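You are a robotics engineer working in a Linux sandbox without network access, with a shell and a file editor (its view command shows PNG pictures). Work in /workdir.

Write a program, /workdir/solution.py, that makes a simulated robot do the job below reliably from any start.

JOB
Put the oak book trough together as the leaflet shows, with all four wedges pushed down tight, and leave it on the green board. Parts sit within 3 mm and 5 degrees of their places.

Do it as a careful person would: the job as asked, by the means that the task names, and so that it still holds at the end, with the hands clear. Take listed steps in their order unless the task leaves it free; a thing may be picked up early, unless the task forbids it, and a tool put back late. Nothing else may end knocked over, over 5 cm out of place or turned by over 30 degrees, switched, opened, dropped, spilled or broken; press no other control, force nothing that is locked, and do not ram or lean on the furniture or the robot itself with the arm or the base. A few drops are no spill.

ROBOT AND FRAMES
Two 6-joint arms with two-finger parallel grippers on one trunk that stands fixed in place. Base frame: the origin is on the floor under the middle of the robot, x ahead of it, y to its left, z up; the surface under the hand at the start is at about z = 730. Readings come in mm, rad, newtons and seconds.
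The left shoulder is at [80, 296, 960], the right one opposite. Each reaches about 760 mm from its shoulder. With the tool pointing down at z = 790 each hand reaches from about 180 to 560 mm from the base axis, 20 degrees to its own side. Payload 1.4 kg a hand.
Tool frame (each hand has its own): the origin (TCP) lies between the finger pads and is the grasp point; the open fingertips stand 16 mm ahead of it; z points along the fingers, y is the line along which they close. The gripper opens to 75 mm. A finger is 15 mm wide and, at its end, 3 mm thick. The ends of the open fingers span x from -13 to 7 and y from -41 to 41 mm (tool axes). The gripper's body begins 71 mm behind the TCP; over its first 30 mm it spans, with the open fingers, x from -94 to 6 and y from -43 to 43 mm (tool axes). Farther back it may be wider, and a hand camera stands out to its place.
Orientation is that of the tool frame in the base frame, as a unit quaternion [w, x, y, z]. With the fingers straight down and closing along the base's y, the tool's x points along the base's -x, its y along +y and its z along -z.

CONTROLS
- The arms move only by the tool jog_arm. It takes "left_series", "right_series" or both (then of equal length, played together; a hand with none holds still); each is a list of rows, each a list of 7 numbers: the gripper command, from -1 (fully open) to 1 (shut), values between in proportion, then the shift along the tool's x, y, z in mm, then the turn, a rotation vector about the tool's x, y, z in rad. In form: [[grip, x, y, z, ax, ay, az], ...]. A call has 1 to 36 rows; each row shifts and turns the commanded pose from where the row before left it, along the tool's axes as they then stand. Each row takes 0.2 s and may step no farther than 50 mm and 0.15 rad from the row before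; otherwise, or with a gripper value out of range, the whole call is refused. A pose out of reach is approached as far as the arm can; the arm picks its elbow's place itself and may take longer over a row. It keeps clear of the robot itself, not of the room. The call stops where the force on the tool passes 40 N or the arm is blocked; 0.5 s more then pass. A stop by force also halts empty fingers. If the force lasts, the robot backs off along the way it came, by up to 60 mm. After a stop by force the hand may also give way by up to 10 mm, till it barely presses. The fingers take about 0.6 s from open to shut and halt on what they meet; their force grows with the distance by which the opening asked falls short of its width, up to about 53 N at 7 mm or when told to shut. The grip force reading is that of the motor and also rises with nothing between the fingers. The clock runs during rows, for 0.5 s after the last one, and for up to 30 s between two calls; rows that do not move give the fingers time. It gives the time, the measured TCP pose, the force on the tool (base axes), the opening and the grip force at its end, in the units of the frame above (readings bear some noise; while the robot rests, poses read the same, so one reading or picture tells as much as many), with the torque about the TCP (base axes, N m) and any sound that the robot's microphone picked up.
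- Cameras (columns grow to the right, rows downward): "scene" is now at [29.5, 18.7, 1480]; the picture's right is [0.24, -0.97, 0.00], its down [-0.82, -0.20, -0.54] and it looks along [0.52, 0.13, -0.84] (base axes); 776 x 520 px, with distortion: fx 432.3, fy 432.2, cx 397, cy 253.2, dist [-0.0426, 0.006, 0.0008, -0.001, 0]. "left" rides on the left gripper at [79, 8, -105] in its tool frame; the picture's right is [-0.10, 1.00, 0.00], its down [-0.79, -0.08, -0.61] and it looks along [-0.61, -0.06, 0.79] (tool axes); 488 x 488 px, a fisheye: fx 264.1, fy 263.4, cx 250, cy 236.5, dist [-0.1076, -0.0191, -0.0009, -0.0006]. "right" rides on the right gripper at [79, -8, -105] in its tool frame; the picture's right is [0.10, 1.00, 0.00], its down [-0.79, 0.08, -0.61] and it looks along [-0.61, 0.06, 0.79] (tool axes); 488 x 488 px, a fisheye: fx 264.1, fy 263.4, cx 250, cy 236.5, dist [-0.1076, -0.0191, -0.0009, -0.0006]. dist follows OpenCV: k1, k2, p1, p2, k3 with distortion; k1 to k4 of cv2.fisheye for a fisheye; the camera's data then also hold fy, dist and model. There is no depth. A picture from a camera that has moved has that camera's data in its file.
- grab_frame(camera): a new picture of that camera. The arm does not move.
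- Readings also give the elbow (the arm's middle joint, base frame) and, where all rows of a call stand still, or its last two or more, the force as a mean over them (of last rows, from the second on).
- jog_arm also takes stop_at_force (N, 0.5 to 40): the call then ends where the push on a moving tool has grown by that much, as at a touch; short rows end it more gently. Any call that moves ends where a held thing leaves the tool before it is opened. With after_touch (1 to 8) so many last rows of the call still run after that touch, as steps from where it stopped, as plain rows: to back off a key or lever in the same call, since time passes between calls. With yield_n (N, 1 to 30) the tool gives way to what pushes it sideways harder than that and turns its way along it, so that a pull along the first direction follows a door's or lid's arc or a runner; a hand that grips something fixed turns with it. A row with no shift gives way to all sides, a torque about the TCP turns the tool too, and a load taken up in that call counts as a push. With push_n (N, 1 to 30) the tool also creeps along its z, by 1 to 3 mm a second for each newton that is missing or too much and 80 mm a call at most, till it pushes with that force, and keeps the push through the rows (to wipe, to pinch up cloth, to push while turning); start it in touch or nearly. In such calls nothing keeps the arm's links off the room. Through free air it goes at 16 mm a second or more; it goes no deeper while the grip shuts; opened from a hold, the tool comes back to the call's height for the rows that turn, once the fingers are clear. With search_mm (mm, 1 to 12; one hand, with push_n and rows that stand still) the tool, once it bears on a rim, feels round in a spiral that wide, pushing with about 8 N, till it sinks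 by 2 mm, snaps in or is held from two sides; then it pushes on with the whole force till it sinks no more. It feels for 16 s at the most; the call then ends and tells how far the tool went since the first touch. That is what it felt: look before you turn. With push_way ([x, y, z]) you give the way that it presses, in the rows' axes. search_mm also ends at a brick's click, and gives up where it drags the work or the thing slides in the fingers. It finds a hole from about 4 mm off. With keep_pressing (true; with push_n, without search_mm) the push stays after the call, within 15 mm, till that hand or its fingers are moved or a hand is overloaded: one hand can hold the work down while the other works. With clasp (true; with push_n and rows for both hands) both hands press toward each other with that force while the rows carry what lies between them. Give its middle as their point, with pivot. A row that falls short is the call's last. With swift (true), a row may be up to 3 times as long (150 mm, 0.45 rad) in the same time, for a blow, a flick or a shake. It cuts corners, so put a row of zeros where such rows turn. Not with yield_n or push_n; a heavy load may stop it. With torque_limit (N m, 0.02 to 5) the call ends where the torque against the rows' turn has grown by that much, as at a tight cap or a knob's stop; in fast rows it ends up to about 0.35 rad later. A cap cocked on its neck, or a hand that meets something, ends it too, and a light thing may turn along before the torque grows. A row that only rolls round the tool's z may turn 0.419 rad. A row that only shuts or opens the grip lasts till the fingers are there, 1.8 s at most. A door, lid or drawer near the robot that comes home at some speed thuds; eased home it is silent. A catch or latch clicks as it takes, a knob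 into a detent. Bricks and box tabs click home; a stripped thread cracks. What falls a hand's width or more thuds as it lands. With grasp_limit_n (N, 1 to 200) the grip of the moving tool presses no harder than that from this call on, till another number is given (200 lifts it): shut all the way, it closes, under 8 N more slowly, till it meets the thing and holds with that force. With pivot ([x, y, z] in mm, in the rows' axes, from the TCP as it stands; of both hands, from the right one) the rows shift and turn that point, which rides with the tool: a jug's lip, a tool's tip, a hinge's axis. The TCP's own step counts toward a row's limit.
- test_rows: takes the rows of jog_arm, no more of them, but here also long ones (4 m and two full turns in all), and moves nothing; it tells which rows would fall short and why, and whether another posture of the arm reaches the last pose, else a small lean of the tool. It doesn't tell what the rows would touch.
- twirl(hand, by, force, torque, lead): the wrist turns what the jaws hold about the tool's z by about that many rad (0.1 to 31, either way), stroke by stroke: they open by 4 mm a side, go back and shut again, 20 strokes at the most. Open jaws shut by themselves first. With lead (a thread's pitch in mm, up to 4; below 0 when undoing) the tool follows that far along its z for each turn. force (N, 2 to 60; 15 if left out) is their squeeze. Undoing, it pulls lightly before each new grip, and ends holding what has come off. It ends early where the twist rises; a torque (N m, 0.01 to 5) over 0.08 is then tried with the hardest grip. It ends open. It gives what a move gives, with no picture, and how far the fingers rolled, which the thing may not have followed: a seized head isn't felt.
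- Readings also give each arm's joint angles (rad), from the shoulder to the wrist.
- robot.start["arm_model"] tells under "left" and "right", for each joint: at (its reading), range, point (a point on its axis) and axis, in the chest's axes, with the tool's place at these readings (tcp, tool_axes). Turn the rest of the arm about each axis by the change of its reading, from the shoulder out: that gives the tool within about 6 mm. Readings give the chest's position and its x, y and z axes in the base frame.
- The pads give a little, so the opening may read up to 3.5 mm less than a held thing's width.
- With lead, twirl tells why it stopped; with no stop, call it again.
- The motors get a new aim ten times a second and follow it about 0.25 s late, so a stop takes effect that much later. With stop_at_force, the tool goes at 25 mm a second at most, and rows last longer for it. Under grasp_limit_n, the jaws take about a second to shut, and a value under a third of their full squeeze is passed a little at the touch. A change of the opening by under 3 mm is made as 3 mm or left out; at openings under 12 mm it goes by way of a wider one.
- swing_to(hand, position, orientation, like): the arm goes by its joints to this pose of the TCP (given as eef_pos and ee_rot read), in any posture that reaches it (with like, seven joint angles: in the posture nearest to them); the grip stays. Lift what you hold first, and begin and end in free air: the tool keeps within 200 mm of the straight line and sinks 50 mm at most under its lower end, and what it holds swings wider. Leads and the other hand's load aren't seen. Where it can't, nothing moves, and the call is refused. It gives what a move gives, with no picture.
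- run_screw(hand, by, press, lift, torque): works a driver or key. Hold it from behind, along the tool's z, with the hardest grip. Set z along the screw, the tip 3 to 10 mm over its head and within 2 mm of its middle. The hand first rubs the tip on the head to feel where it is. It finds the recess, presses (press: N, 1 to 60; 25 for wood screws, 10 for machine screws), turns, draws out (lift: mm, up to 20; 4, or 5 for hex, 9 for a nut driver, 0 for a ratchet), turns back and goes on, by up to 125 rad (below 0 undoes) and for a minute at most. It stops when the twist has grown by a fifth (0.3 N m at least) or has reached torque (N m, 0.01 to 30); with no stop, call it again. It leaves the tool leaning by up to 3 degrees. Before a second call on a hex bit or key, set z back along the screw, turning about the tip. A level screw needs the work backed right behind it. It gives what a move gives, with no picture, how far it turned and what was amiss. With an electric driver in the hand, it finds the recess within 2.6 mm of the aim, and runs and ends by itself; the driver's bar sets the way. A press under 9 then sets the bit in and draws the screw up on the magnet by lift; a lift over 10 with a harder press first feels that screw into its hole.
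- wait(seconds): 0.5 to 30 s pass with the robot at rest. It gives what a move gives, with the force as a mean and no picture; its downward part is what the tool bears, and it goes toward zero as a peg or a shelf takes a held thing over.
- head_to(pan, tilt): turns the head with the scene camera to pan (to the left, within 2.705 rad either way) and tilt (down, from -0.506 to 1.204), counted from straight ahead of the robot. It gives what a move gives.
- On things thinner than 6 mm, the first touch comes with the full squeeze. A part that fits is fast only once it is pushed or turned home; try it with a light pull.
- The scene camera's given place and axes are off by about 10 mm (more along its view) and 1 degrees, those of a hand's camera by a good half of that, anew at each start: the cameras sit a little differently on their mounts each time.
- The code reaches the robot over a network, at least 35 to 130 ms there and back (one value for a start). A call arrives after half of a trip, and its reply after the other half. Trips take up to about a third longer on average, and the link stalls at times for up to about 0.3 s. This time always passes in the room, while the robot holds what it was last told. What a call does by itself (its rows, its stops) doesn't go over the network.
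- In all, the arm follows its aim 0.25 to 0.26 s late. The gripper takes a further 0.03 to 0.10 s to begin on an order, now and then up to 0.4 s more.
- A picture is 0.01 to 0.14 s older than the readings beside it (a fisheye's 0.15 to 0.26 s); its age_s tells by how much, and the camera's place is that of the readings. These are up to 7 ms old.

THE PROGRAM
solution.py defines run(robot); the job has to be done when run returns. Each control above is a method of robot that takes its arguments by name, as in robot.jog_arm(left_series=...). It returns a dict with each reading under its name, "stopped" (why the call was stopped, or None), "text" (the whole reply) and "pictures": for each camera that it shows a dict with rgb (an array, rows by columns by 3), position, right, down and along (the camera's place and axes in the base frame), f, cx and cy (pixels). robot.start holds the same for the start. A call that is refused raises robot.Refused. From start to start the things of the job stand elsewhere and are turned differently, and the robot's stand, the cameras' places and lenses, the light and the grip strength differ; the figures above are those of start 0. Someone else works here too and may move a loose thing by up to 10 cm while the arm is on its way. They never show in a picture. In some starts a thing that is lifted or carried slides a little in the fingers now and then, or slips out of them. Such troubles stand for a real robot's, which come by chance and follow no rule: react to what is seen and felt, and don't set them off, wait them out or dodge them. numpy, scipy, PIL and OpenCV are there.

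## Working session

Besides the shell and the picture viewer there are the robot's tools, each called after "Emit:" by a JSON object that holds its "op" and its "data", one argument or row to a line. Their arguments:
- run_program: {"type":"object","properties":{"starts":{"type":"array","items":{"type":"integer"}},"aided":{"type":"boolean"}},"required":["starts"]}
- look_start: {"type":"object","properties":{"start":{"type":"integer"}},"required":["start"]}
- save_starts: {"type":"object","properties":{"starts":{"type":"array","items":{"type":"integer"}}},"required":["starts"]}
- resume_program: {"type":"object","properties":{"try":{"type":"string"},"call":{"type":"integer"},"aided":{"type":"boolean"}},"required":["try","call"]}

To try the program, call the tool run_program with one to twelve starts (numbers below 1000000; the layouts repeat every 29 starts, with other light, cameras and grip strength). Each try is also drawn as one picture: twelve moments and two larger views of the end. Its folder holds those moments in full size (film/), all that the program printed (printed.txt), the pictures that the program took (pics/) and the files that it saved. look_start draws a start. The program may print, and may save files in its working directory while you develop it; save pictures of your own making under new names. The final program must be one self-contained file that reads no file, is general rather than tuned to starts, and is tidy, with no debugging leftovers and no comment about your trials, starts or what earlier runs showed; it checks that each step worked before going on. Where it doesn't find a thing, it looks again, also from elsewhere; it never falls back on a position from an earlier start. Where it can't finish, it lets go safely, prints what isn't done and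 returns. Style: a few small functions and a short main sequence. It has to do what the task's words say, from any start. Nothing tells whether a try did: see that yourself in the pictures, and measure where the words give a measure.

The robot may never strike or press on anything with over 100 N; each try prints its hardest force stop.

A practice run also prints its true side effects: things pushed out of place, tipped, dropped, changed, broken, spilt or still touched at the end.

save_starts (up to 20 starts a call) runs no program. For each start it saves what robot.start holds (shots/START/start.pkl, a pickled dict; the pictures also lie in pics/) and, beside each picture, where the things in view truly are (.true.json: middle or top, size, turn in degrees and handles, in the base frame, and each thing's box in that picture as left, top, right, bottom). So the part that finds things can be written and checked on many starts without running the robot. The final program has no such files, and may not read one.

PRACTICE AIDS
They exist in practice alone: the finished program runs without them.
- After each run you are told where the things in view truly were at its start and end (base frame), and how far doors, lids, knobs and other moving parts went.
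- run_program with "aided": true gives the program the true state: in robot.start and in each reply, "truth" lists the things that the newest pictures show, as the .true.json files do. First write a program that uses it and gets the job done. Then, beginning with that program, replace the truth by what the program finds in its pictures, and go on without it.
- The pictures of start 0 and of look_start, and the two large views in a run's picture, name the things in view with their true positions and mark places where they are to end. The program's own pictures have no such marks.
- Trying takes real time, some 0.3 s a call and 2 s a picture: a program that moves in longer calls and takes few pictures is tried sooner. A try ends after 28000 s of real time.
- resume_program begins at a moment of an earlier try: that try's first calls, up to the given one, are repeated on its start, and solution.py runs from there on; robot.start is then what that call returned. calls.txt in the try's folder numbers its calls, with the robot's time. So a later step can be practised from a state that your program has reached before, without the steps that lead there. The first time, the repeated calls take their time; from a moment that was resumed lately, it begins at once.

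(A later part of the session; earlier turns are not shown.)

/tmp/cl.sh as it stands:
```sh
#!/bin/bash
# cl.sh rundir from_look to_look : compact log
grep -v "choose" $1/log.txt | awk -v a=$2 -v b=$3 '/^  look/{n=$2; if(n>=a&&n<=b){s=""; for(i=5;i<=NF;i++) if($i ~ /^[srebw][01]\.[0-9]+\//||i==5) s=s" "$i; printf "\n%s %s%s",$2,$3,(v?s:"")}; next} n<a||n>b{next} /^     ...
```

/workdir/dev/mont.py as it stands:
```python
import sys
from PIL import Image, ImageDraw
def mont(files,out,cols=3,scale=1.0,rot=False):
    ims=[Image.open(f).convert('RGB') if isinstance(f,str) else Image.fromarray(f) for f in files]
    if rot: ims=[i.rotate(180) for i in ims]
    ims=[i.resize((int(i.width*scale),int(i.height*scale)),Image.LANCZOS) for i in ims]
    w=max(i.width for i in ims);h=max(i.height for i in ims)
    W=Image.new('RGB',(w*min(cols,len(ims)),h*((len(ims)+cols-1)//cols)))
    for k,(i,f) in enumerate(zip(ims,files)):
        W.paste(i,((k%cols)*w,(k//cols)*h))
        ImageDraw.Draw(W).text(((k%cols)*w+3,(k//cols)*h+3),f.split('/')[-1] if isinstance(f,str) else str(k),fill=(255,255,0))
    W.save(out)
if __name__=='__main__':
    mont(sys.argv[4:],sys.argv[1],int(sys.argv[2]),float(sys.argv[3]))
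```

```bash
cd /workdir; grep -A2 -E "^  look (3[0-9]|4[0-9]|5[0-9]|6[0-9]) " runs/030_start44/log.txt | grep -E "look|misfit|take|lift|lay|feed" | cut -c1-170 | paste -s -d'\n' | head -90; python3 dev/mont.py /tmp/a.png 2 0.75 runs/030_start44/v068_left.jpg runs/030_start44/v069_left.jpg runs/030_start44/v070_left.jpg runs/030_start44/v072_left.jpg
```

```text
  look 30 t=197 (0.2s) 0.99 l[ 0.8  2.   0.4 -0.1  0.1  0.1] s1.00/220 r0.98/82 e0.97/174
  look 31 t=202 (0.2s) 0.97 l[-1.   1.   0.3 -0.3  0.1 -0.2] s0.99/219 r0.98/112 e0.92/157
  look 32 t=207 (0.5s) 0.95 r[-0.7  1.6  1.1 -0.1  0.4 -0. ] s0.97/145 r0.97/158 e0.99/130 e0.81/42 w0.97/36
take left hand wedge
  look 33 t=214 (0.2s) 0.99 l[-2.   3.4 -1.3  1.   0.2  0.3] r1.00/64 e0.99/191 b0.94/31 w1.00/54 w0.93/14
  look 34 t=218 (0.2s) 0.98 l[ 0.5 -0.3 -0.6 -0.   0.1  0. ] r1.00/47 e0.98/228 b0.89/37 w0.97/68 w1.00/15
  look 35 t=228 (0.2s) 0.98 l[ 0.5 -0.3 -0.3  0.1  0.1  0. ] r1.00/37 e0.98/254 b0.97/39 w0.96/79 w1.00/14
  look 36 t=235 (0.5s) 0.87 r[ 0.3 -0.2  1.   0.8  0.1  0.1] s0.57/30 r0.88/58 e0.95/150 b0.95/22 w0.88/25
  look 37 t=246 (0.2s) 0.94 l[ 3.5  0.3 -2.7 -1.5 -2.6  0.8] s0.96/46 r0.97/104 e0.78/23 e0.94/227 b0.88/17 w0.91/69
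feed left hand
  look 38 t=248 (0.4s) 0.94 l[-0.4  0.5  0.3 -0.   0.1 -0. ] s1.00/61 r0.97/117 e0.97/30 e0.95/251 b1.00/18 w0.71/69
    misfit [-1.71  3.57  5.53 -0.27  0.04 -0.08]
  look 39 t=252 (0.4s) 0.95 l[ 0.1 -0.5  0.  -0.  -0.  -0.1] s0.98/58 r0.98/110 e1.00/16 e0.95/251 b0.94/16 w0.84/77
    misfit [ 0.69  5.4  -0.67  1.65 -0.27 -0.95]
  look 40 t=259 (0.5s) 0.94 l[0.2 2.  0.1 0.  0.2 0.1] s1.00/58 r0.96/111 e1.00/16 e0.96/252 b0.94/16 w0.78/78
    misfit [ 0.49  4.92 -0.79  1.35 -0.34 -1.19]
  look 41 t=266 (0.4s) 0.93 l[-0.2  0.9 -0.3 -0.  -0.2  0.1] s0.93/59 r0.97/114 e1.00/18 e0.93/255 b0.94/16 w0.74/78
    misfit [ 0.48  5.05 -0.74  1.38 -0.23 -1.52]
  look 42 t=272 (0.4s) 0.94 l[ 0.7  1.1 -0.1  0.   0.1 -0. ] s1.00/59 r0.96/112 e0.93/15 e0.94/256 b0.79/14 w0.82/79
    misfit [ 0.67  5.38 -0.54  1.34 -0.65 -2.91]
  look 43 t=292 (0.4s) 0.88 l[ 0.1  1.2  0.1 -0.1  0.1 -0.3] s0.97/60 r0.99/105 e0.83/12 e0.90/274 w0.80/61
    misfit [  0.33   6.04 -11.69   0.68  -0.39  -0.95]
  look 44 t=295 (0.4s) 0.95 l[-1.1  1.4 -0.3  0.  -0.   0.3] s1.00/59 r0.98/127 e1.00/25 e0.97/253 b0.89/18 w0.75/84
    misfit [-0.03 13.16  3.71  6.5  -1.22  0.14]
  look 45 t=304 (0.7s) 0.87 l[ 0.7  4.2 -0.  -0.1  0.3 -0.2] s0.81/63 r0.95/115 e1.00/12 e0.92/277 w0.86/79
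    misfit [-0.02  7.11  0.61 -0.28 -0.23 -2.29]
  look 46 t=312 (0.6s) 0.88 l[-0.2  1.8 -0.  -0.  -0.1 -0.2] s0.95/63 r0.96/122 e0.93/261 w0.78/77
    misfit [-0.58  5.92  0.33 -0.77  0.14 -2.63]
  look 47 t=318 (0.2s) 0.90 l[-0.1  2.5  0.2  0.1  0.1  0.3] s0.89/63 r0.98/122 e0.95/282 w0.86/77
    misfit [-0.48  6.08  0.61 -0.67  0.17 -3.17]
  look 48 t=325 (0.4s) 0.92 l[-0.5  1.5 -0.1  0.1 -0.1 -0.1] s0.89/63 r0.95/128 e0.94/288 w0.84/76
    misfit [-0.13  6.29  0.76 -0.5  -0.3  -4.14]
  look 49 t=345 (0.5s) 0.92 l[-1.4  3.3  1.7 -0.5 -0.1  0.2] s0.81/57 r0.97/137 e1.00/13 e0.96/277 w0.83/63
    misfit [ 0.21  7.49 -8.29 -0.56 -0.63 -0.25]
  look 50 t=348 (0.4s) 0.91 l[-0.5  1.1 -0.1 -0.2  0.  -0. ] s1.00/63 r0.98/144 e0.86/22 e0.91/274 b0.86/14 w0.78/78
    misfit [-1.92  8.18  1.04  1.16 -0.53 -0.09]
  look 51 t=356 (0.3s) 0.89 l[-1.2  1.6 -0.1 -0.1 -0.1  0.1] s0.88/64 r0.97/150 e0.95/20 e0.94/281 b0.92/13 w0.86/78
    misfit [-1.1   7.05  0.68  0.27 -1.44 -1.58]
  look 52 t=363 (0.2s) 0.90 l[-0.1  2.2  0.7 -0.1  0.1 -0.1] s0.89/64 r0.98/145 e0.94/17 e0.97/279 b0.69/13 w0.91/79
    misfit [-0.93  7.22  0.9   0.29 -1.38 -1.95]
  look 53 t=370 (0.2s) 0.87 l[-0.9  2.4  0.2 -0.  -0.   0.1] s0.88/64 r0.97/145 e1.00/15 e0.96/282 b0.50/12 w0.86/79
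    misfit [-0.88  7.48  1.18  0.31 -1.77 -2.61]
  look 54 t=377 (0.4s) 0.91 l[-0.8  5.2  0.5 -0.3 -0.  -0.2] s0.81/62 r0.91/141 e0.94/17 e0.99/283 b0.75/12 w0.87/79
    misfit [-1.03  7.43  1.29 -0.05 -0.92 -2.05]
  look 55 t=396 (0.6s) 0.92 l[-1.2  8.4  2.8 -0.4 -0.2 -0. ] s0.84/56 r0.98/140 e1.00/15 e0.97/277 w0.87/63
    misfit [ 0.58  9.54 -7.95 -0.53 -0.49 -0.9 ]
  look 56 t=399 (0.7s) 0.85 l[-0.6  0.8  1.3 -0.5 -0.3  0.2] s0.89/63 r0.93/135 e0.88/25 e0.95/279 b0.22/18 w0.78/78
    misfit [ 0.81  6.81  3.81  0.05 -0.31  0.47]
  look 57 t=406 (0.7s) 0.86 l[-0.5  5.   0.4 -0.3  0.3 -0.3] s0.83/65 r0.91/137 e0.75/20 e0.99/280 b0.20/15 w0.81/77
    misfit [-0.97  5.88  0.68 -1.03 -0.43 -1.34]
  look 58 t=414 (0.6s) 0.87 l[-0.9  4.   0.9 -0.5  0.1 -0. ] s0.82/66 r0.90/135 e0.90/20 e0.97/274 b0.13/15 w0.78/81
    misfit [-0.54  6.32  1.03 -0.9  -1.75 -2.44]
  look 59 t=421 (0.5s) 0.89 l[-0.5  5.2  1.4  0.2  0.  -0.4] s0.89/63 r0.97/127 e0.68/19 e0.98/285 b0.14/14 w0.77/78
    misfit [-0.74  5.54  1.06 -1.22 -1.46 -3.27]
  look 60 t=428 (0.6s) 0.89 l[-1.5  1.4  1.6 -0.4  0.1 -0.1] s0.81/64 r0.99/122 e0.84/19 e0.97/286 b0.07/14 w0.78/78
    misfit [-1.93  4.73  0.72 -1.71 -0.89 -3.22]
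  look 61 t=448 (0.9s) 0.85 l[-2.8  7.8  7.3 -2.3 -0.7  0.9] s0.71/58 r0.91/116 e0.84/25 e0.95/278 b0.12/17 w0.83/71
    misfit [-6.28  6.84 -3.19 -2.77  0.33  0.28]
  look 62 t=451 (0.7s) 0.88 l[ 1.9 -2.4  2.5 -1.2 -1.1  2. ] s0.88/65 r0.97/111 e0.66/41 e0.96/260 b0.52/21 w0.86/69
    misfit [-8.72  1.11  2.93 -2.2   0.37  1.4 ]
  look 63 t=460 (0.3s) 0.85 l[-1.2  1.5 -0.5 -0.4 -0.7  0.5] s0.97/61 r0.94/119 e0.90/29 e0.98/280 b0.35/20 w0.83/71
    misfit [-4.32  2.66 -1.02 -0.76 -3.69 -1.98]
  look 64 t=467 (0.5s) 0.85 l[-0.1  0.6  1.3 -0.4  0.1  0. ] s0.94/62 r0.94/118 e0.70/27 e0.99/278 b0.10/21 w0.88/72
    misfit [-3.2   2.17  1.74 -1.45 -4.7  -2.12]
  look 65 t=474 (0.6s) 0.84 l[-0.  -0.4  0.7 -0.1  0.  -0. ] s0.88/65 r0.94/118 e0.84/25 e0.97/283 b0.25/20 w0.88/75
    misfit [-3.17  3.3  -0.15 -0.95 -5.08 -1.99]
  look 66 t=481 (0.2s) 0.85 l[ 0.6 -0.1  1.4 -0.1  0.2 -0.1] s0.89/62 r0.96/118 e0.85/26 e0.99/284 b0.40/20 w0.87/75
    misfit [-3.49  2.28 -0.51 -1.61 -5.16 -1.63]
  look 67 t=502 (0.5s) 0.88 l[-0.2  2.1  0.9  0.3 -0.5  0.3] s0.70/57 r0.96/117 e0.92/25 e0.95/278 b0.24/17 w0.91/57
    misfit [ -0.13   4.26 -12.14  -0.15  -0.86   0.21]
  look 68 t=504 (1.1s) 0.81 l[-2.6 -4.1  0.8  1.  -1.4 -0.2] s0.62/69 r0.80/122 e0.75/20 e0.94/270 b0.00/16 w0.78/50
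  look 69 t=512 (1.1s) 0.83 l[-7.6 13.5  6.2 -1.8  1.6  0.7] s0.35/54 r0.81/109 e0.94/18 e0.98/274 b0.00/17 w0.96/45
  look 70 t=521 (1.0s) 0.75 l[-9.4 13.8  8.1 -2.4 -1.4  2.1] s0.12/56 r0.70/102 e0.70/37 e0.93/275 b0.05/19 w0.91/45
```

View /tmp/a.png

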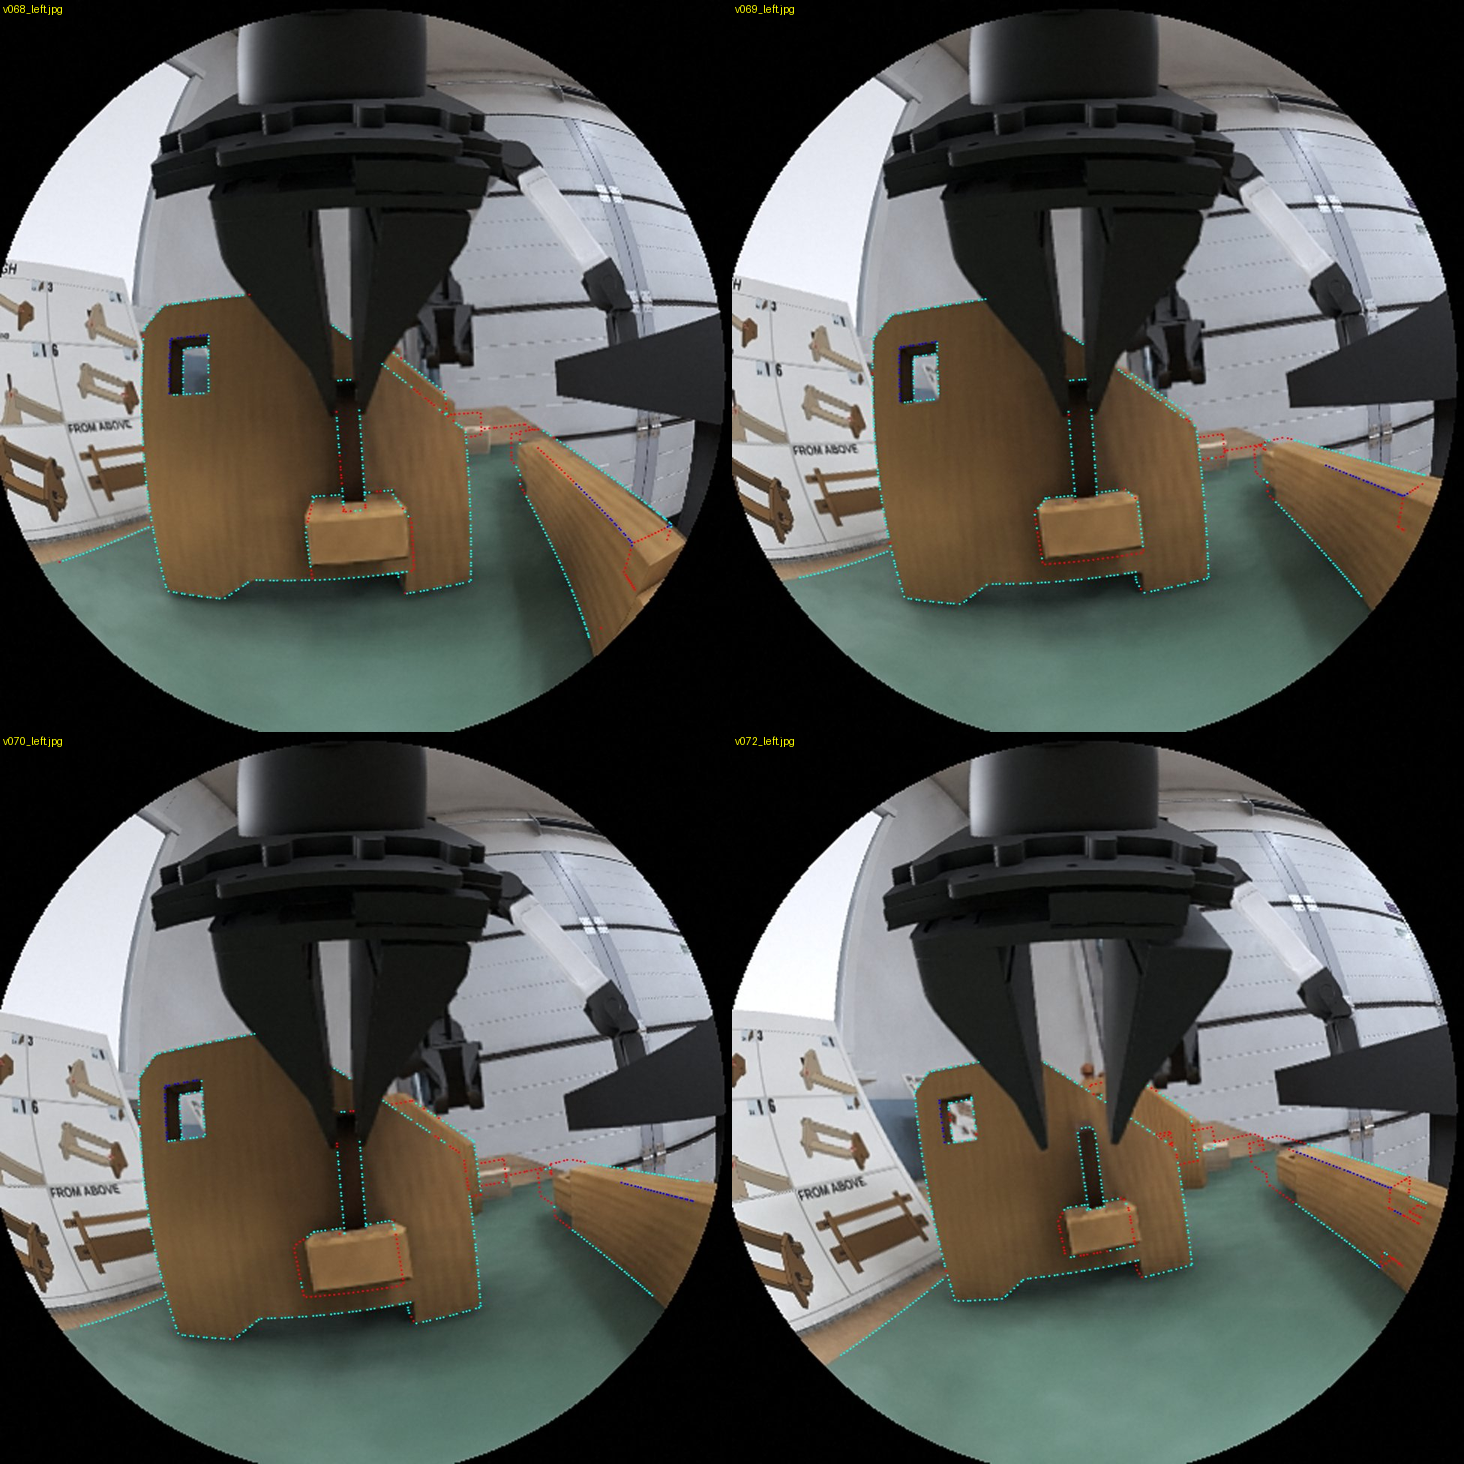

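```bash
cd /workdir; for s in 49 47 41; do n=$(grep -A1 "^level" runs/030_start$s/log.txt | grep look | head -1 | awk '{print $2}'); echo "== $s $n"; /tmp/cl.sh runs/030_start$s $n $((n+26)) | sed 's/ws+1 [-0-9.]* wr+1 [-0-9.]*//' | cut -c1-200; done
```

```text
== 49 103

103 t=569 tilt -2.9 s L0.4 [ 1.3 -11.1] R69.2 r L-0.6 [ 2. -1.3] R69.7  <feed right hand>
104 t=573 tilt -2.8 s L0.3 [ 1.4 -11.4] R65.3 r L-0.1 [ 1.8 -1.3] R75.5  m [ 0.15 -8.79 1.51 -0.52 0.44 -0.05]
105 t=581 tilt -2.8 s L0.3 [ 1.2 -11.3] R57.2 r L-0.1 [ 1.8 -1.2] R69.0  m [-0.26 -0.7 -0.03 0.4 -0.21 -0.36]
106 t=592 tilt -2.7 s L0.3 [ 1.2 -11.3] R47.3 r L0.0 [ 2. -1.4] R58.1  m [-1.12 6.69 0.84 -0.2 0.07 -0.18] <feed right hand>
107 t=592 tilt -2.7 s L0.3 [ 1.1 -11.2] R47.5 r L0.0 [ 1.9 -1.3] R58.3  m [-1.76 -1.84 -8.88 -0.47 0.1 -0.03]
108 t=601 tilt -2.9 s L0.1 [ 1.4 -6. ] R47.3 r L0.2 [ 2.4 -1.8] R57.9  m [-2.69 -1.47 -2.41 -0.13 -0.38 -0.06]
109 t=608 tilt -3.0 s L0.2 [ 1.5 -5.8] R47.2 r L0.2 [ 2.3 -1.7] R58.0  m [-2.63 -1.52 -2.25 -0.09 -0.54 -0.07]
110 t=615 tilt -3.0 s L0.2 [ 1.7 -5.9] R47.3 r L0.2 [ 2.3 -1.6] R58.0  m [-2.65 -1.5 -2.09 -0.07 -0.73 0.01]
111 t=622 tilt -3.1 s L0.2 [ 2. -6.1] R47.4 r L0.2 [ 2.1 -1.5] R58.2  m [-2.58 -1.74 -2.19 0.14 -0.86 0.09]
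112 t=642 tilt -3.6 s L0.2 [ 1.9 -5.9] R53.9 r L0.0 [ 3.1 -1.7] R56.5  m [-2.59 -2.64 -1.87 -3.7 -0.27 1.06]
113 t=647 tilt -3.5 s L0.2 [ 1.6 -7.1] R50.6 r L-0.1 [ 2.5 -1.6] R61.7  m [-1.73 -5.23 -4.55 -0.64 0.56 -0.64]
114 t=654 tilt -3.6 s L0.2 [ 3.2 -3.7] R47.3 r L0.0 [ 3.3 -1.8] R58.2  m [-1.54 -1.72 -0.44 -0.08 0.06 -0.09]
115 t=661 tilt -3.5 s L0.3 [ 3.8 -3.5] R47.0 r L0.0 [ 3.6 -1.8] R57.7  m [-1.06 -1.18 -0.23 0.01 0.19 0.15]
116 t=668 tilt -3.6 s L0.3 [ 3.7 -3.3] R46.9 r L0.0 [ 3.4 -1.7] R57.5  m [-0.93 -1.04 -0.34 0.03 0.29 0.14]
117 t=675 tilt -3.6 s L0.2 [ 3.6 -3.4] R46.6 r L0.0 [ 3.5 -1.8] R57.3  m [-0.97 -0.83 -0.49 0.12 0.35 0.18]
118 t=692 tilt -3.6 s L0.2 [ 2.7 -4.7] R48.1 r L0.1 [ 4.4 -4.7] R47.8  m [-2.27 6.08 0.8 -3.59 0.65 3.67]
119 t=695 tilt -3.6 s L0.3 [ 0.9 -2.7] R24.4 r L0.0 [ 6.9 -2.8] R24.6 
120 t=698 tilt -3.6 s L0.5 [ 0.4 -3. ] R0.4 r L0.2 [ 7.1 -3.1] R0.5  <release right hand>
121 t=708 tilt -1.1 s L1.3 [-3.7 -5.2] R2.7 r L0.9 [ 28.6 -15.5] R7.5  <release left hand>
122 t=714 tilt 0.5 s L0.4 [-0.3 0.4] R3.2 r L2.0 [ 34.3 -12.4] R5.1  <checkpoint 6 t= 714.2> <join end> <take right hand end>
123 t=719 tilt -0.9 s L0.7 [-2.7 -5.1] R2.4 r L1.3 [ 38.2 -23.6] R8.1 
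124 t=723
125 t=728 <take left hand end>
126 t=733 tilt 0.1 s L-0.2 [-2.4 2.3] R2.3 r L0.2 [1.2 0.6] R1.4 
127 t=737
128 t=740
129 t=743 tilt 0.3 s L0.3 [-1.9 1.7] R1.5 r L0.4 [5.9 0.6] R1.5 
== 47 153

153 t=891 tilt -2.5 s L0.4 [-2.5 -9.5] R73.6 r L0.9 [-1.6 -1.6] R71.2 
154 t=895 tilt -3.4 s L0.5 [ -2.2 -10.1] R73.6 r L0.6 [-1.7 -1.7] R73.1  <feed right hand>
155 t=898 tilt -3.4 s L0.4 [ -2.1 -10. ] R61.7 r L0.4 [-1.9 -1.2] R71.7  m [-2.78 -5.27 0.81 -0.17 0.15 0.29]
156 t=902 tilt -3.4 s L0.3 [ -1.8 -10.3] R59.0 r L0.5 [-1.7 -1.1] R70.1  m [-0.14 -2.5 0.8 0.35 -0.81 -0.33]
157 t=914 tilt -3.0 s L0.3 [ -1.5 -10.4] R46.5 r L0.6 [-1.6 -1.2] R55.6  m [-0.74 7.47 0.55 -0.47 0.18 0.45] <feed right hand>
158 t=914 tilt -3.0 s L0.3 [ -1.5 -10.5] R46.5 r L0.6 [-1.7 -1.2] R55.6  m [-0.21 0.76 -8.73 -0.69 0.21 0.63]
159 t=923 tilt -3.1 s L0.3 [-3.6 -5.2] R46.4 r L0.6 [-1.1 -1.6] R57.1  m [-3.53 -0.66 -2.49 0.38 -0.16 0.25]
160 t=930 tilt -3.3 s L0.2 [-3.4 -5. ] R46.5 r L0.6 [-1.1 -1.5] R57.1  m [-3.65 -0.65 -2.09 0.41 -0.59 0.31]
161 t=937 tilt -3.3 s L0.3 [-3.3 -5.3] R46.6 r L0.6 [-1.3 -1.1] R57.4  m [-3.68 -0.88 -2.55 0.54 -0.72 0.39]
162 t=944 tilt -3.3 s L0.3 [-2.8 -5.9] R46.7 r L0.6 [-1.2 -1.3] R57.6  m [-2.93 -1.08 -3.09 0.77 -0.45 0.6 ]
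163 t=962 tilt -3.8 s L0.2 [-2.3 -6.7] R52.1 r L0.6 [-0.2 -2. ] R55.5  m [-3.81 -1.71 -2.62 -3.14 -0.56 0.58]
164 t=966 tilt -3.7 s L0.2 [-2.5 -6.4] R52.5 r L0.5 [-0.5 -1.8] R62.7  m [-2.09 -6.25 -4.07 -0.66 0.68 -0.35]
165 t=973 tilt -3.8 s L0.1 [-1.4 -2.9] R49.4 r L0.4 [-0.6 -2.2] R59.8  m [-1.56 -3.31 0.08 0.41 0.22 0.28]
166 t=980 tilt -3.8 s L0.0 [-1.2 -3.1] R49.2 r L0.4 [-0.4 -2. ] R59.1  m [-1.79 -2.6 -0.09 0.38 0.13 0.68]
167 t=986 tilt -3.8 s L-0.1 [-1.2 -3.7] R48.6 r L0.4 [-0.2 -2.2] R58.2  m [-2.27 -1.76 -0.44 0.54 -0.08 1.1 ]
168 t=993 tilt -3.8 s L-0.1 [-0.5 -3.3] R48.9 r L0.3 [-0.3 -2.1] R59.0  m [-1.29 -2.52 -0.16 0.87 -0.18 0.93]
169 t=1012 tilt -3.7 s L-0.1 [ 0.6 -3.8] R49.3 r L0.4 [ 0.8 -3.2] R49.6  m [-1.61 4.37 0.84 -3.27 -0.32 3.02]
170 t=1015 tilt -3.7 s L0.0 [-1.9 -2.1] R27.3 r L0.3 [ 4.5 -3.3] R27.1 
171 t=1018 tilt -3.7 s L-0.0 [-1.1 -2.8] R1.3 r L1.5 [ 5.2 -3.8] R-0.1 
172 t=1020 tilt -3.6 s L0.0 [-1.1 -2.9] R1.2 r L2.0 [ 5.8 -4.1] R-0.5 
173 t=1022 tilt -3.6 s L0.2 [-0.7 -3.4] R1.5 r L2.0 [ 5. -3.9] R0.1 
174 t=1024 tilt -3.6 s L0.2 [-0.8 -3.2] R1.5 r L2.0 [ 4.6 -3.5] R0.4  <release right hand>
175 t=1034 tilt -0.9 s L-0.3 [ 2.9 -5.5] R6.3 r L2.0 [ 2.2 -3.4] R6.2  <release left hand>
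176 t=1039 tilt -0.1 s L-0.5 [ 3. -3.3] R5.8 r L2.0 [ 1.4 -0.5] R4.2  <checkpoint 5 t= 1039.1> <join end> <take right hand end>
177 t=1043 tilt 0.0 s L-0.6 [ 4.2 -2.2] R5.5 r L2.8 [ 3.1 -0.6] R2.7 
178 t=1046
179 t=1050 <take left hand end>
== 41 104

104 t=575 tilt -3.0 s L0.2 [-1.5 -9.7] R70.1 r L-0.1 [-1.7 -1.2] R69.1  <feed right hand>
105 t=579 tilt -3.0 s L0.2 [ -0.7 -10.6] R65.7 r L-0.1 [-1.8 -0.3] R75.4  m [-1.02 -9.21 -2.3 -0.87 -0.13 -0.13]
106 t=588 tilt -3.0 s L0.2 [ -0.6 -11. ] R57.7 r L-0.0 [-1.3 -0.9] R69.4  m [-0.51 -1.25 0.1 0.68 -0.32 -0.06]
107 t=600 tilt -2.9 s L0.3 [ -0.5 -11.7] R46.1 r L0.2 [-0.6 -1. ] R57.0  m [-0.59 7.88 -0.03 -0.21 -0.41 -0.52] <feed right hand>
108 t=600 tilt -2.9 s L0.3 [ -0.6 -11.6] R46.2 r L0.2 [-0.7 -1. ] R57.2  m [-0.78 -0.8 -9.95 -0.49 -0.46 -0.47]
109 t=610 tilt -3.0 s L0.1 [-0.6 -4.1] R46.3 r L0.3 [-0.7 -4.1] R56.2  m [-1.3 0.26 1.05 0.1 -0.71 0.33]
110 t=616 tilt -3.0 s L0.2 [-1.1 -4.8] R47.3 r L0.4 [-1.7 -3.8] R57.9  m [-0.3 -1.4 -0.27 0.7 -0.32 0.46]
111 t=629 tilt -3.1 s L0.2 [ 0.4 -4.9] R48.6 r L0.6 [ 1.9 -5.6] R48.1  m [-1.56 5.91 0.44 -4.11 0.58 2.99]
112 t=632 tilt -3.0 s L0.4 [-1.8 -4. ] R48.3 r L0.8 [ 7.3 -5.8] R46.7 
113 t=636 tilt -2.0 s L0.5 [-4.7 -0.6] R47.8 r L0.5 [ 4.4 -2. ] R47.1 
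114 t=640 tilt -1.0 s L0.4 [-3.4 0.3] R47.9 r L0.5 [ 3.8 -0.5] R47.2 
115 t=644 tilt -0.3 s L0.4 [-3.3 1. ] R47.8 r L0.5 [ 3.8 -0. ] R47.4 
116 t=649 tilt 0.2 s L0.4 [-3.5 1.7] R47.9 r L0.5 [3.6 0.6] R47.5  <release right hand>
117 t=660 tilt 0.9 s L0.2 [-15.4 7.4] R45.4 r L0.8 [21. -8.2] R56.3  <release left hand>
118 t=666 tilt 0.2 s L0.0 [-4.9 5.5] R45.2 r L1.5 [22. -6.8] R49.9  <checkpoint 6 t= 666.4> <join end> <take right hand end>
119 t=671 tilt 0.8 s L0.8 [-16.3 4.5] R44.7 r L1.3 [ 31.1 -14.5] R58.9 
120 t=675
121 t=678 <take left hand end>
122 t=682 tilt 0.1 s L0.1 [0.5 1.6] R44.8 r L1.0 [-0.4 2.5] R46.2 
123 t=686
124 t=689
125 t=694 tilt 0.5 s L0.3 [-4. 1.8] R45.2 r L0.4 [6.1 1.1] R47.3 
126 t=698 tilt 0.7 s L0.3 [-4.7 2.6] R45.4 r L0.3 [5.6 1.9] R47.5 
127 t=702 tilt 1.0 s L0.5 [-5. 3.8] R45.6 r L0.3 [5. 3.2] R47.6 
128 t=706 tilt 1.3 s L0.5 [-5.2 5. ] R45.8 r L0.4 [4.8 4.3] R47.6  <release right hand>
129 t=717 tilt 0.8 s L0.2 [-13. 5.6] R44.8 r L0.3 [16.6 -4. ] R55.6  <release left hand>
130 t=723 tilt 0.2 s L0.3 [-1. 2.7] R45.0 r L1.0 [-2. 3.3] R48.2  <checkpoint 7 t= 722.6> <join end> <take right hand end>
```

```bash
cd /workdir; grep -E "wedge" runs/030_start42/truth.txt | head -50 | cut -c1-100; python3 dev/mont.py /tmp/a.png 2 0.75 runs/030_start42/v024_right.jpg runs/030_start42/v041_right.jpg runs/030_start42/v046_left.jpg runs/030_start42/v049_left.jpg
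```

```text
0 12.5 dark wedge [ 376. -290.  777.] [17.0, 8.0, 64.0] -90.0
0 12.5 dark wedge [ 416. -290.  777.] [17.0, 8.0, 64.0] -90.0
0 12.5 dark wedge [ 456. -289.  777.] [17.0, 8.0, 64.0] -90.0
0 12.5 dark wedge [ 496. -289.  777.] [17.0, 8.0, 64.0] -90.0
0 12.5 wedge block [ 436. -289.  755.] [44.0, 170.0, 30.0] -90.0
24 143.3 dark wedge [ 376. -288.  786.] [17.0, 8.0, 64.0] -90.0
24 143.3 dark wedge [ 416. -288.  786.] [17.0, 8.0, 64.0] -90.0
24 143.3 wedge block [ 436. -288.  764.] [44.0, 170.0, 30.0] -90.0
25 147.9 dark wedge [ 364. -248.  778.] [17.0, 8.0, 64.0] -96.0
25 147.9 dark wedge [ 404. -251.  777.] [17.0, 8.0, 64.0] -95.0
25 147.9 wedge block [ 424. -254.  755.] [44.0, 170.0, 30.0] -95.0
27 168.0 dark wedge [ 365. -244.  777.] [17.0, 8.0, 64.0] -96.0
27 168.0 dark wedge [ 404. -249.  777.] [17.0, 8.0, 64.0] -96.0
27 168.0 dark wedge [ 444. -254.  777.] [17.0, 8.0, 64.0] -97.0
27 168.0 dark wedge [ 484. -256.  778.] [17.0, 8.0, 64.0] -97.0
27 168.0 wedge block [ 424. -251.  755.] [44.0, 170.0, 30.0] -97.0
```

View /tmp/a.png

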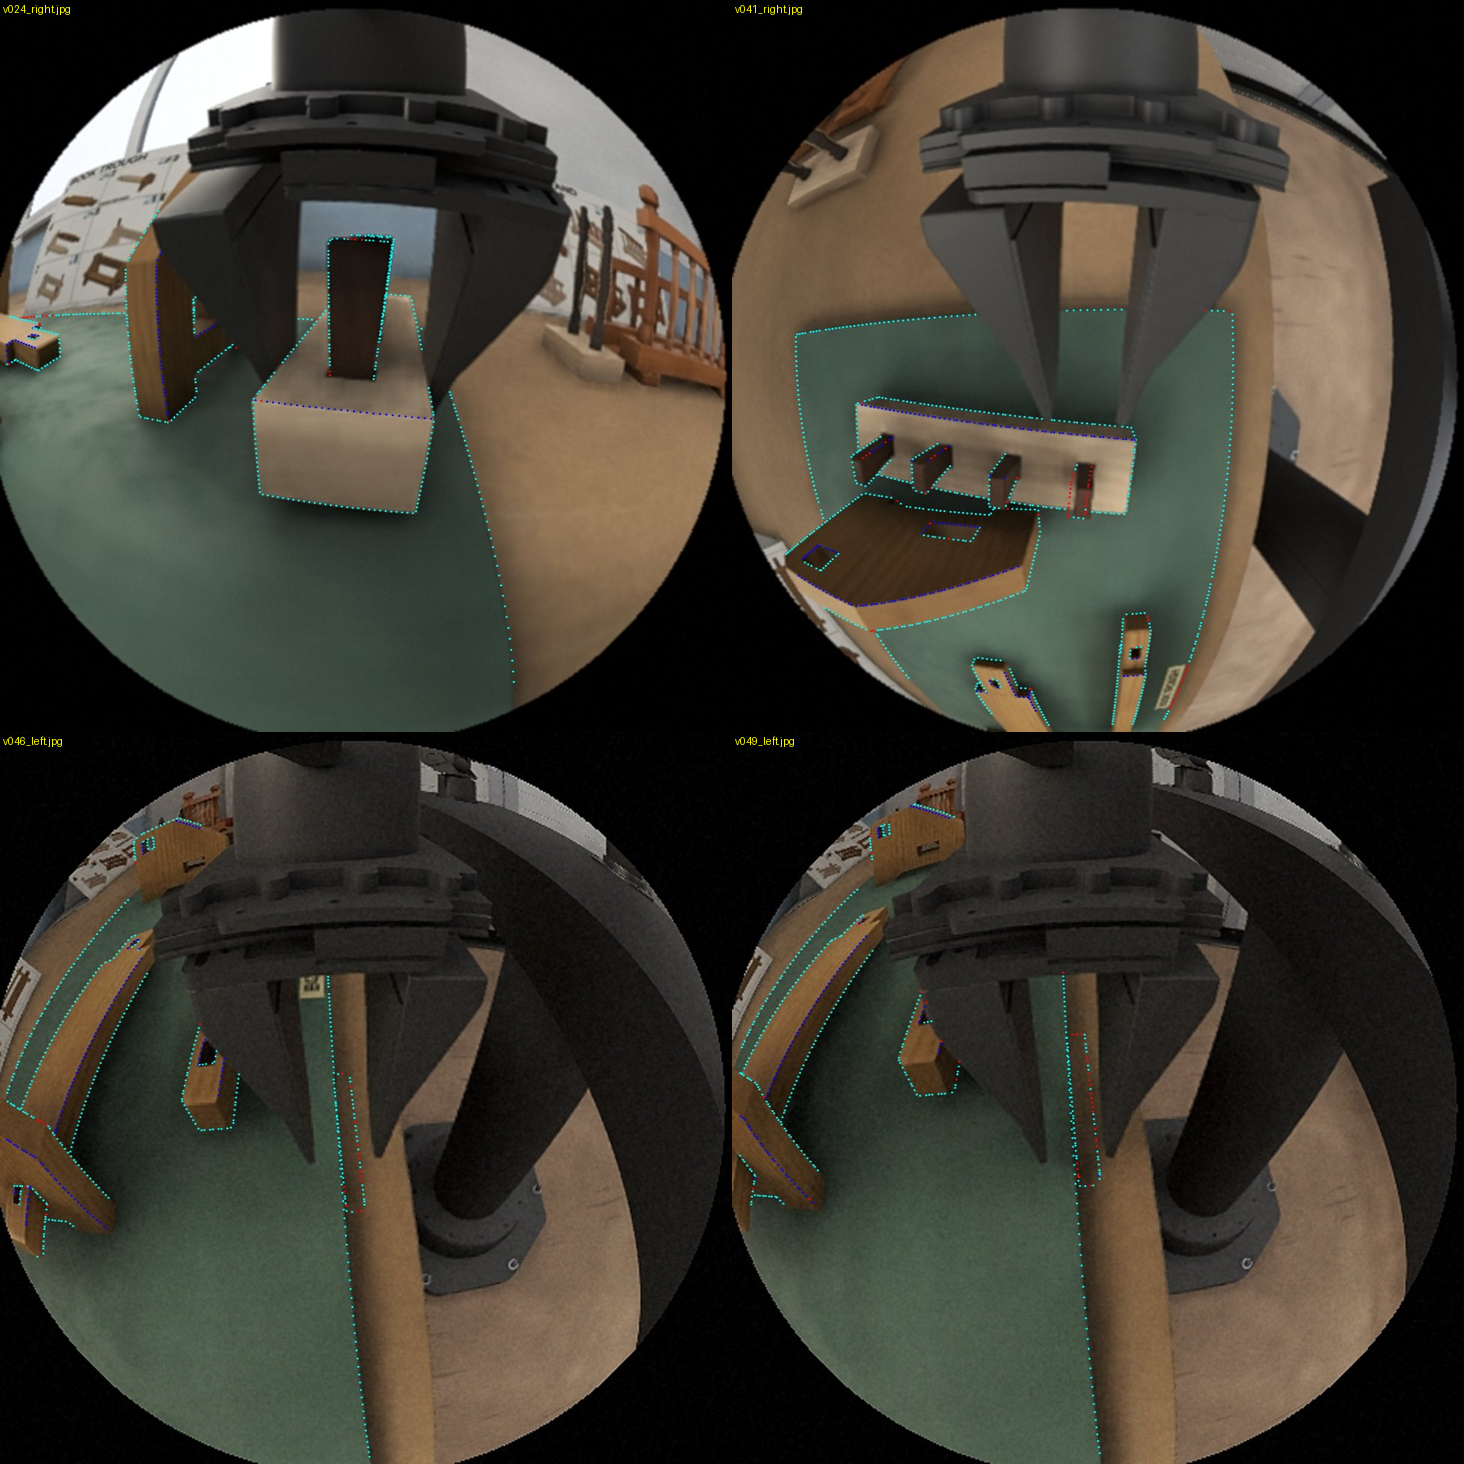

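```bash
cd /workdir; n=$(grep -n "^level" runs/030_start46/log.txt | head -1| cut -d: -f1); tail -n +$((n+38)) runs/030_start46/log.txt | cut -c1-200 | head -70; cat runs/030_start46/printed.txt | cut -c1-300
```

```text
  look 128 t=668 (0.8s) 0.96 l[ 0.3  0.3 -0.3 -0.1 -0.   0.2] r[ 1.4 -2.   0.4  0.  -0.  -0.3] h[ 0.  0. -0.  0.  0. -0.] s1.00/386 r0.89/288 e0.96/200 e0.92/199 b0.99/68 w0.79/28 w1.00/29 w1.00/17
       tilt -3.2 s L0.6 [-2.3 -9.1] R55.9 r L0.9 [-1.1 -2.5] R55.8 ws+1 1.3 wr+1 -1.8
    misfit [ 0.19 -1.83 -0.65 -4.26  0.04  2.3 ]
  look 129 t=673 (0.7s) 0.96 l[-0.  -0.3  0.1  0.   0.   0. ] r[-1.4  1.7 -0.5 -0.1  0.1  0.3] h[ 0.1 -0.   0.  -0.   0.  -0. ] s0.98/381 r0.93/297 e0.98/199 e0.94/196 b0.99/68 w0.79/29 w1.00/30 w1.00
       tilt -3.2 s L0.6 [-2.2 -8.8] R52.2 r L1.0 [-2.4 -4.7] R62.8 ws+1 1.3 wr+1 -1.8
    misfit [-0.18 -6.29 -3.14 -0.44  0.32 -0.75]
  look 130 t=680 (0.7s) 0.95 l[ 0.1  0.1 -0.  -0.   0.  -0. ] r[ 0.1 -0.1  0.2  0.2 -0.  -0.1] h[0.1 0.  0.  0.  0.  0. ] s0.96/374 r0.88/304 e0.96/199 e0.93/200 b0.98/64 w0.82/28 w0.96/27 w1.00/17
       tilt -3.2 s L0.5 [-1.7 -5.6] R47.8 r L1.2 [-1.9 -5.4] R58.0 ws+1 1.2 wr+1 -1.9
    misfit [-0.36 -1.55  0.57  0.44  0.27  0.13]
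  look 131 t=691 (0.7s) 0.95 l[ 0.1 -0.1 -0.1  0.  -0.   0. ] r[ 1.  -1.7  0.1  0.1 -0.1 -0.3] h[ 0.  0. -0.  0.  0. -0.] s0.99/384 r0.87/277 e0.94/199 e0.91/202 b0.97/62 w0.75/28 w1.00/30 w1.00/18
       tilt -3.2 s L0.6 [-1.4 -6.5] R48.4 r L1.3 [-1.2 -6.8] R47.8 ws+1 1.3 wr+1 -1.9
    misfit [-0.78  6.22  1.28 -3.8  -0.05  2.99]
  look 132 t=694 (0.5s) 0.96 l[-0.2 -0.2  1.4 -0.1  0.3 -0.1] r[ 0.2  0.4  0.4 -0.1  0.2 -0. ] s0.99/393 r0.95/255 e0.95/201 e0.92/212 b0.98/61 w0.80/30 w1.00/28 w1.00/17
       tilt -3.2 s L0.6 [-3.1 -3.7] R27.0 r L1.4 [ 7.8 -7.1] R26.3 ws+1 0.7 wr+1 -1.9
  look 133 t=698 (0.5s) 0.96 l[ 0.8  3.9  0.1  0.4 -0.1  0.7] r[ 0.4 -1.5  0.6 -0.1 -0.1 -0.2] s0.98/393 r0.93/255 e0.97/222 e0.91/208 b0.98/60 w1.00/29 w1.00/27 w1.00/24
       tilt -3.0 s L0.5 [-3.7  1.1] R26.8 r L1.1 [ 8.8 -2.1] R26.3 ws+1 1.5 wr+1 -2.0
  look 134 t=701 (0.5s) 0.96 l[ 0.9  4.5 -0.2  0.6 -0.1  0.7] r[ 0.2 -0.1 -0.5 -0.1 -0.  -0.1] s0.97/394 r0.94/260 e0.95/220 e0.93/204 b0.98/59 w1.00/29 w0.96/28 w1.00/25
       tilt -2.5 s L0.3 [-3.4  2.6] R26.8 r L1.0 [ 8.9 -0.5] R26.8 ws+1 1.5 wr+1 -2.0
  look 135 t=704 (0.5s) 0.96 l[ 0.7  3.6 -0.1  0.5 -0.1  0.6] r[ 0.1 -0.5  0.2 -0.1 -0.  -0.1] s0.97/399 r0.93/261 e0.95/219 e0.93/198 b1.00/59 w1.00/30 w1.00/27 w1.00/25
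       tilt -2.1 s L0.3 [-2.8  3.9] R26.6 r L0.8 [8.8 1. ] R26.8 ws+1 1.5 wr+1 -2.0
  look 136 t=707 (0.5s) 0.96 l[ 0.5  3.5 -0.2  0.4 -0.1  0.6] r[ 0.3 -0.4  0.2 -0.1 -0.1  0.1] s0.97/397 r0.95/260 e0.95/220 e0.93/198 b0.98/50 w1.00/31 w1.00/29 w1.00/26
       tilt -1.7 s L0.4 [-2.9  4.3] R26.4 r L0.8 [8.7 1.6] R26.8 ws+1 1.5 wr+1 -2.0
release right hand
  look 137 t=717 (1.3s) 0.90 r[-0.3  2.8 -0.2  0.4  0.1  0.2] s0.84/169 r0.84/154 e0.93/163 e0.90/51 b0.98/55 w1.00/24 w1.00/19
       tilt -0.0 s L-5.7 [1.  4.6] R42.0 r L0.7 [32.1 -9.1] R38.8 ws+1 1.5 wr+1 -3.0
release left hand
  look 138 t=723 (1.0s) 0.89 l[-3.6  8.8  0.2 -2.3 -0.1  1.5] s0.93/195 r0.74/138 e0.86/71 e0.87/110 w1.00/18 w0.83/24
       tilt -0.6 s L-0.1 [-2.1  0.3] R38.9 r L3.8 [ 30.2 -14. ] R34.5 ws+1 -2.1 wr+1 -3.2
checkpoint 5 t= 722.8
join rail
  choose best_grasp [   0.    -50.      9.   -104.09  104.09   37.89] 0.20 (0.0s)
  choose best_grasp [  0.    25.     9.   111.63 111.63 -27.83] 1.00 (0.0s)
  choose best_grasp [  0.    25.     9.   111.63 111.63 -27.83] 1.00 (0.0s)
take left hand rail
  look 139 t=731 (1.1s) 0.85 l[-10.5  -1.6  -1.1   2.    1.9  -1.1] s0.97/126 r0.96/172 e0.53/80 e0.91/131 b1.00/11 w0.84/38
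       tilt -1.4 s L-0.8 [ 0.8 -2.3] R37.5 r L3.8 [ 1.3 -4.7] R30.0 ws+1 -1.0 wr+1 2.3
  look 140 t=735 (0.7s) 0.90 l[ 0.1  1.4 -1.5  0.5 -0.   0. ] s0.68/101 r0.95/151 e0.99/78 e0.94/109 w0.75/24 w1.00/15
  look 141 t=738 (0.5s) 0.90 l[-0.4 -2.2 -0.9  0.  -0.3 -0.2] s0.53/59 r0.89/133 e1.00/79 e1.00/62 w1.00/12
  choose fetch [479.56  93.1  836.7    2.14  -1.24   0.31] -0.31 (0.3s)
put_down left hand
lift left hand 8
  look 142 t=742 (0.4s) 0.92 l[-0.2  0.  -0.3  0.2  0.4 -0. ] s0.58/62 r1.00/125 e0.94/51 e1.00/62
  look 143 t=744 (0.4s) 0.88 l[ 0.2  0.1  0.  -0.1 -0.1  0.2] s0.35/62 r0.99/124 e0.90/48 e1.00/62
  look 144 t=748 (0.6s) 0.84 l[ 1.  -0.3  2.1 -0.4  0.  -0.1] s0.42/62 r0.85/124 e0.92/38 e1.00/62
lift left hand 8
  look 145 t=750 (0.4s) 0.89 l[-0.3  0.2 -0.8  0.5  0.4 -0. ] s0.41/61 r1.00/124 e0.92/49 e1.00/62
  look 146 t=753 (0.4s) 0.89 l[ 1.  -0.3  1.9 -0.5 -0.4 -0.1] s0.52/54 r1.00/100 e0.96/50 e0.92/64 w0.56/16
PRINT While putting the rail on: the left hand was stopped: stopped in row 36 (left hand): the arm was blocked; the commanded pose is now the measured one
recover False
park right hand
release left hand
  look 147 t=783 (1.5s) 0.60 l[-1.7 -4.4 -0.9  0.5  1.   0. ] s0.51/75 r0.44/148 e0.90/89 e0.47/116 w0.41/37
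       tilt -6.8 s L-5.2 [  3.7 -12.1] R26.0 r L1.2 [2.4 3.5] R19.8 ws+1 -0.6 wr+1 1.0
park left hand
find_again
join rail
  choose best_grasp [   0.    -50.      9.   -104.09  104.09   37.89] 0.58 (0.0s)
  choose best_grasp [   0.    -50.      9.   -104.09  104.09   37.89] 0.58 (0.0s)
take right hand rail
  look 148 t=797 (1.1s) 0.72 r[ 4.2  4.3 -8.6  0.7 -0.1  0.8] s0.71/38 r0.18/131 e0.93/211 e0.86/81
       tilt 5.0 s L-0.3 [ 0.4 23.7] R26.6 r L8.7 [13.7 -5.1] R14.1 ws+1 -0.5 wr+1 0.5
  look 149 t=800 (1.4s) 0.73 r[ 0.2  0.9 -1.  -0.2  0.  -0. ] s0.63/43 r0.33/105 e0.83/268 e0.86/36
       tilt 4.0 s L0.2 [-0.6 16.9] R26.0 r L10.1 [14.  -6.9] R15.5 ws+1 -0.5 wr+1 0.5
  look 150 t=804 (1.2s) 0.78 r[ 0.7  0.6 -0.3  0.1  0.1  0.1] s0.74/39 r0.39/99 e0.85/265 e1.00/46
       tilt 6.7 s L-0.8 [ 1.  30.5] R25.0 r L11.4 [ 16.6 -16.4] R10.2 ws+1 -0.5 wr+1 -1.2
PRINT While putting the rail on: the rail is not where it was
recover True
park left hand
park right hand
find_again
While putting the rail on: the left hand was stopped: stopped in row 36 (left hand): the arm was blocked; the commanded pose is now the measured one
While putting the rail on: the rail is not where it was
While putting the rail on: the left hand was stopped: stopped in row 36 (left hand): the arm was blocked; the commanded pose is now the measured one
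While putting the rail on: the right hand cannot get at the rail
While putting the rail on: the right hand cannot reach its place
cap
```

```bash
cd /workdir; python3 dev/mont.py /tmp/a.png 2 0.8 runs/030_start46/v131_right.jpg runs/030_start46/v132_right.jpg runs/030_start46/v132_left.jpg runs/030_start46/v137_right.jpg; grep -E "rail" runs/030_start46/truth.txt | awk '$1>=125 && $1<=139' | cut -c1-100
```

```text
128 668.0 trough rail [477.  71. 851.] [328.0, 18.0, 44.0] -89.0
131 691.1 trough rail [477.  71. 850.] [328.0, 18.0, 44.0] -89.0
132 694.4 trough rail [478.  71. 851.] [328.0, 18.0, 44.0] -89.0
133 697.5 trough rail [479.  76. 852.] [328.0, 18.0, 44.0] -88.0
134 700.6 trough rail [482.  81. 852.] [328.0, 18.0, 44.0] -88.0
135 703.9 trough rail [484.  85. 852.] [328.0, 18.0, 44.0] -87.0
136 707.2 trough rail [486.  89. 851.] [328.0, 18.0, 44.0] -86.0
137 717.1 trough rail [482.  82. 845.] [328.0, 18.0, 44.0] -87.0
```

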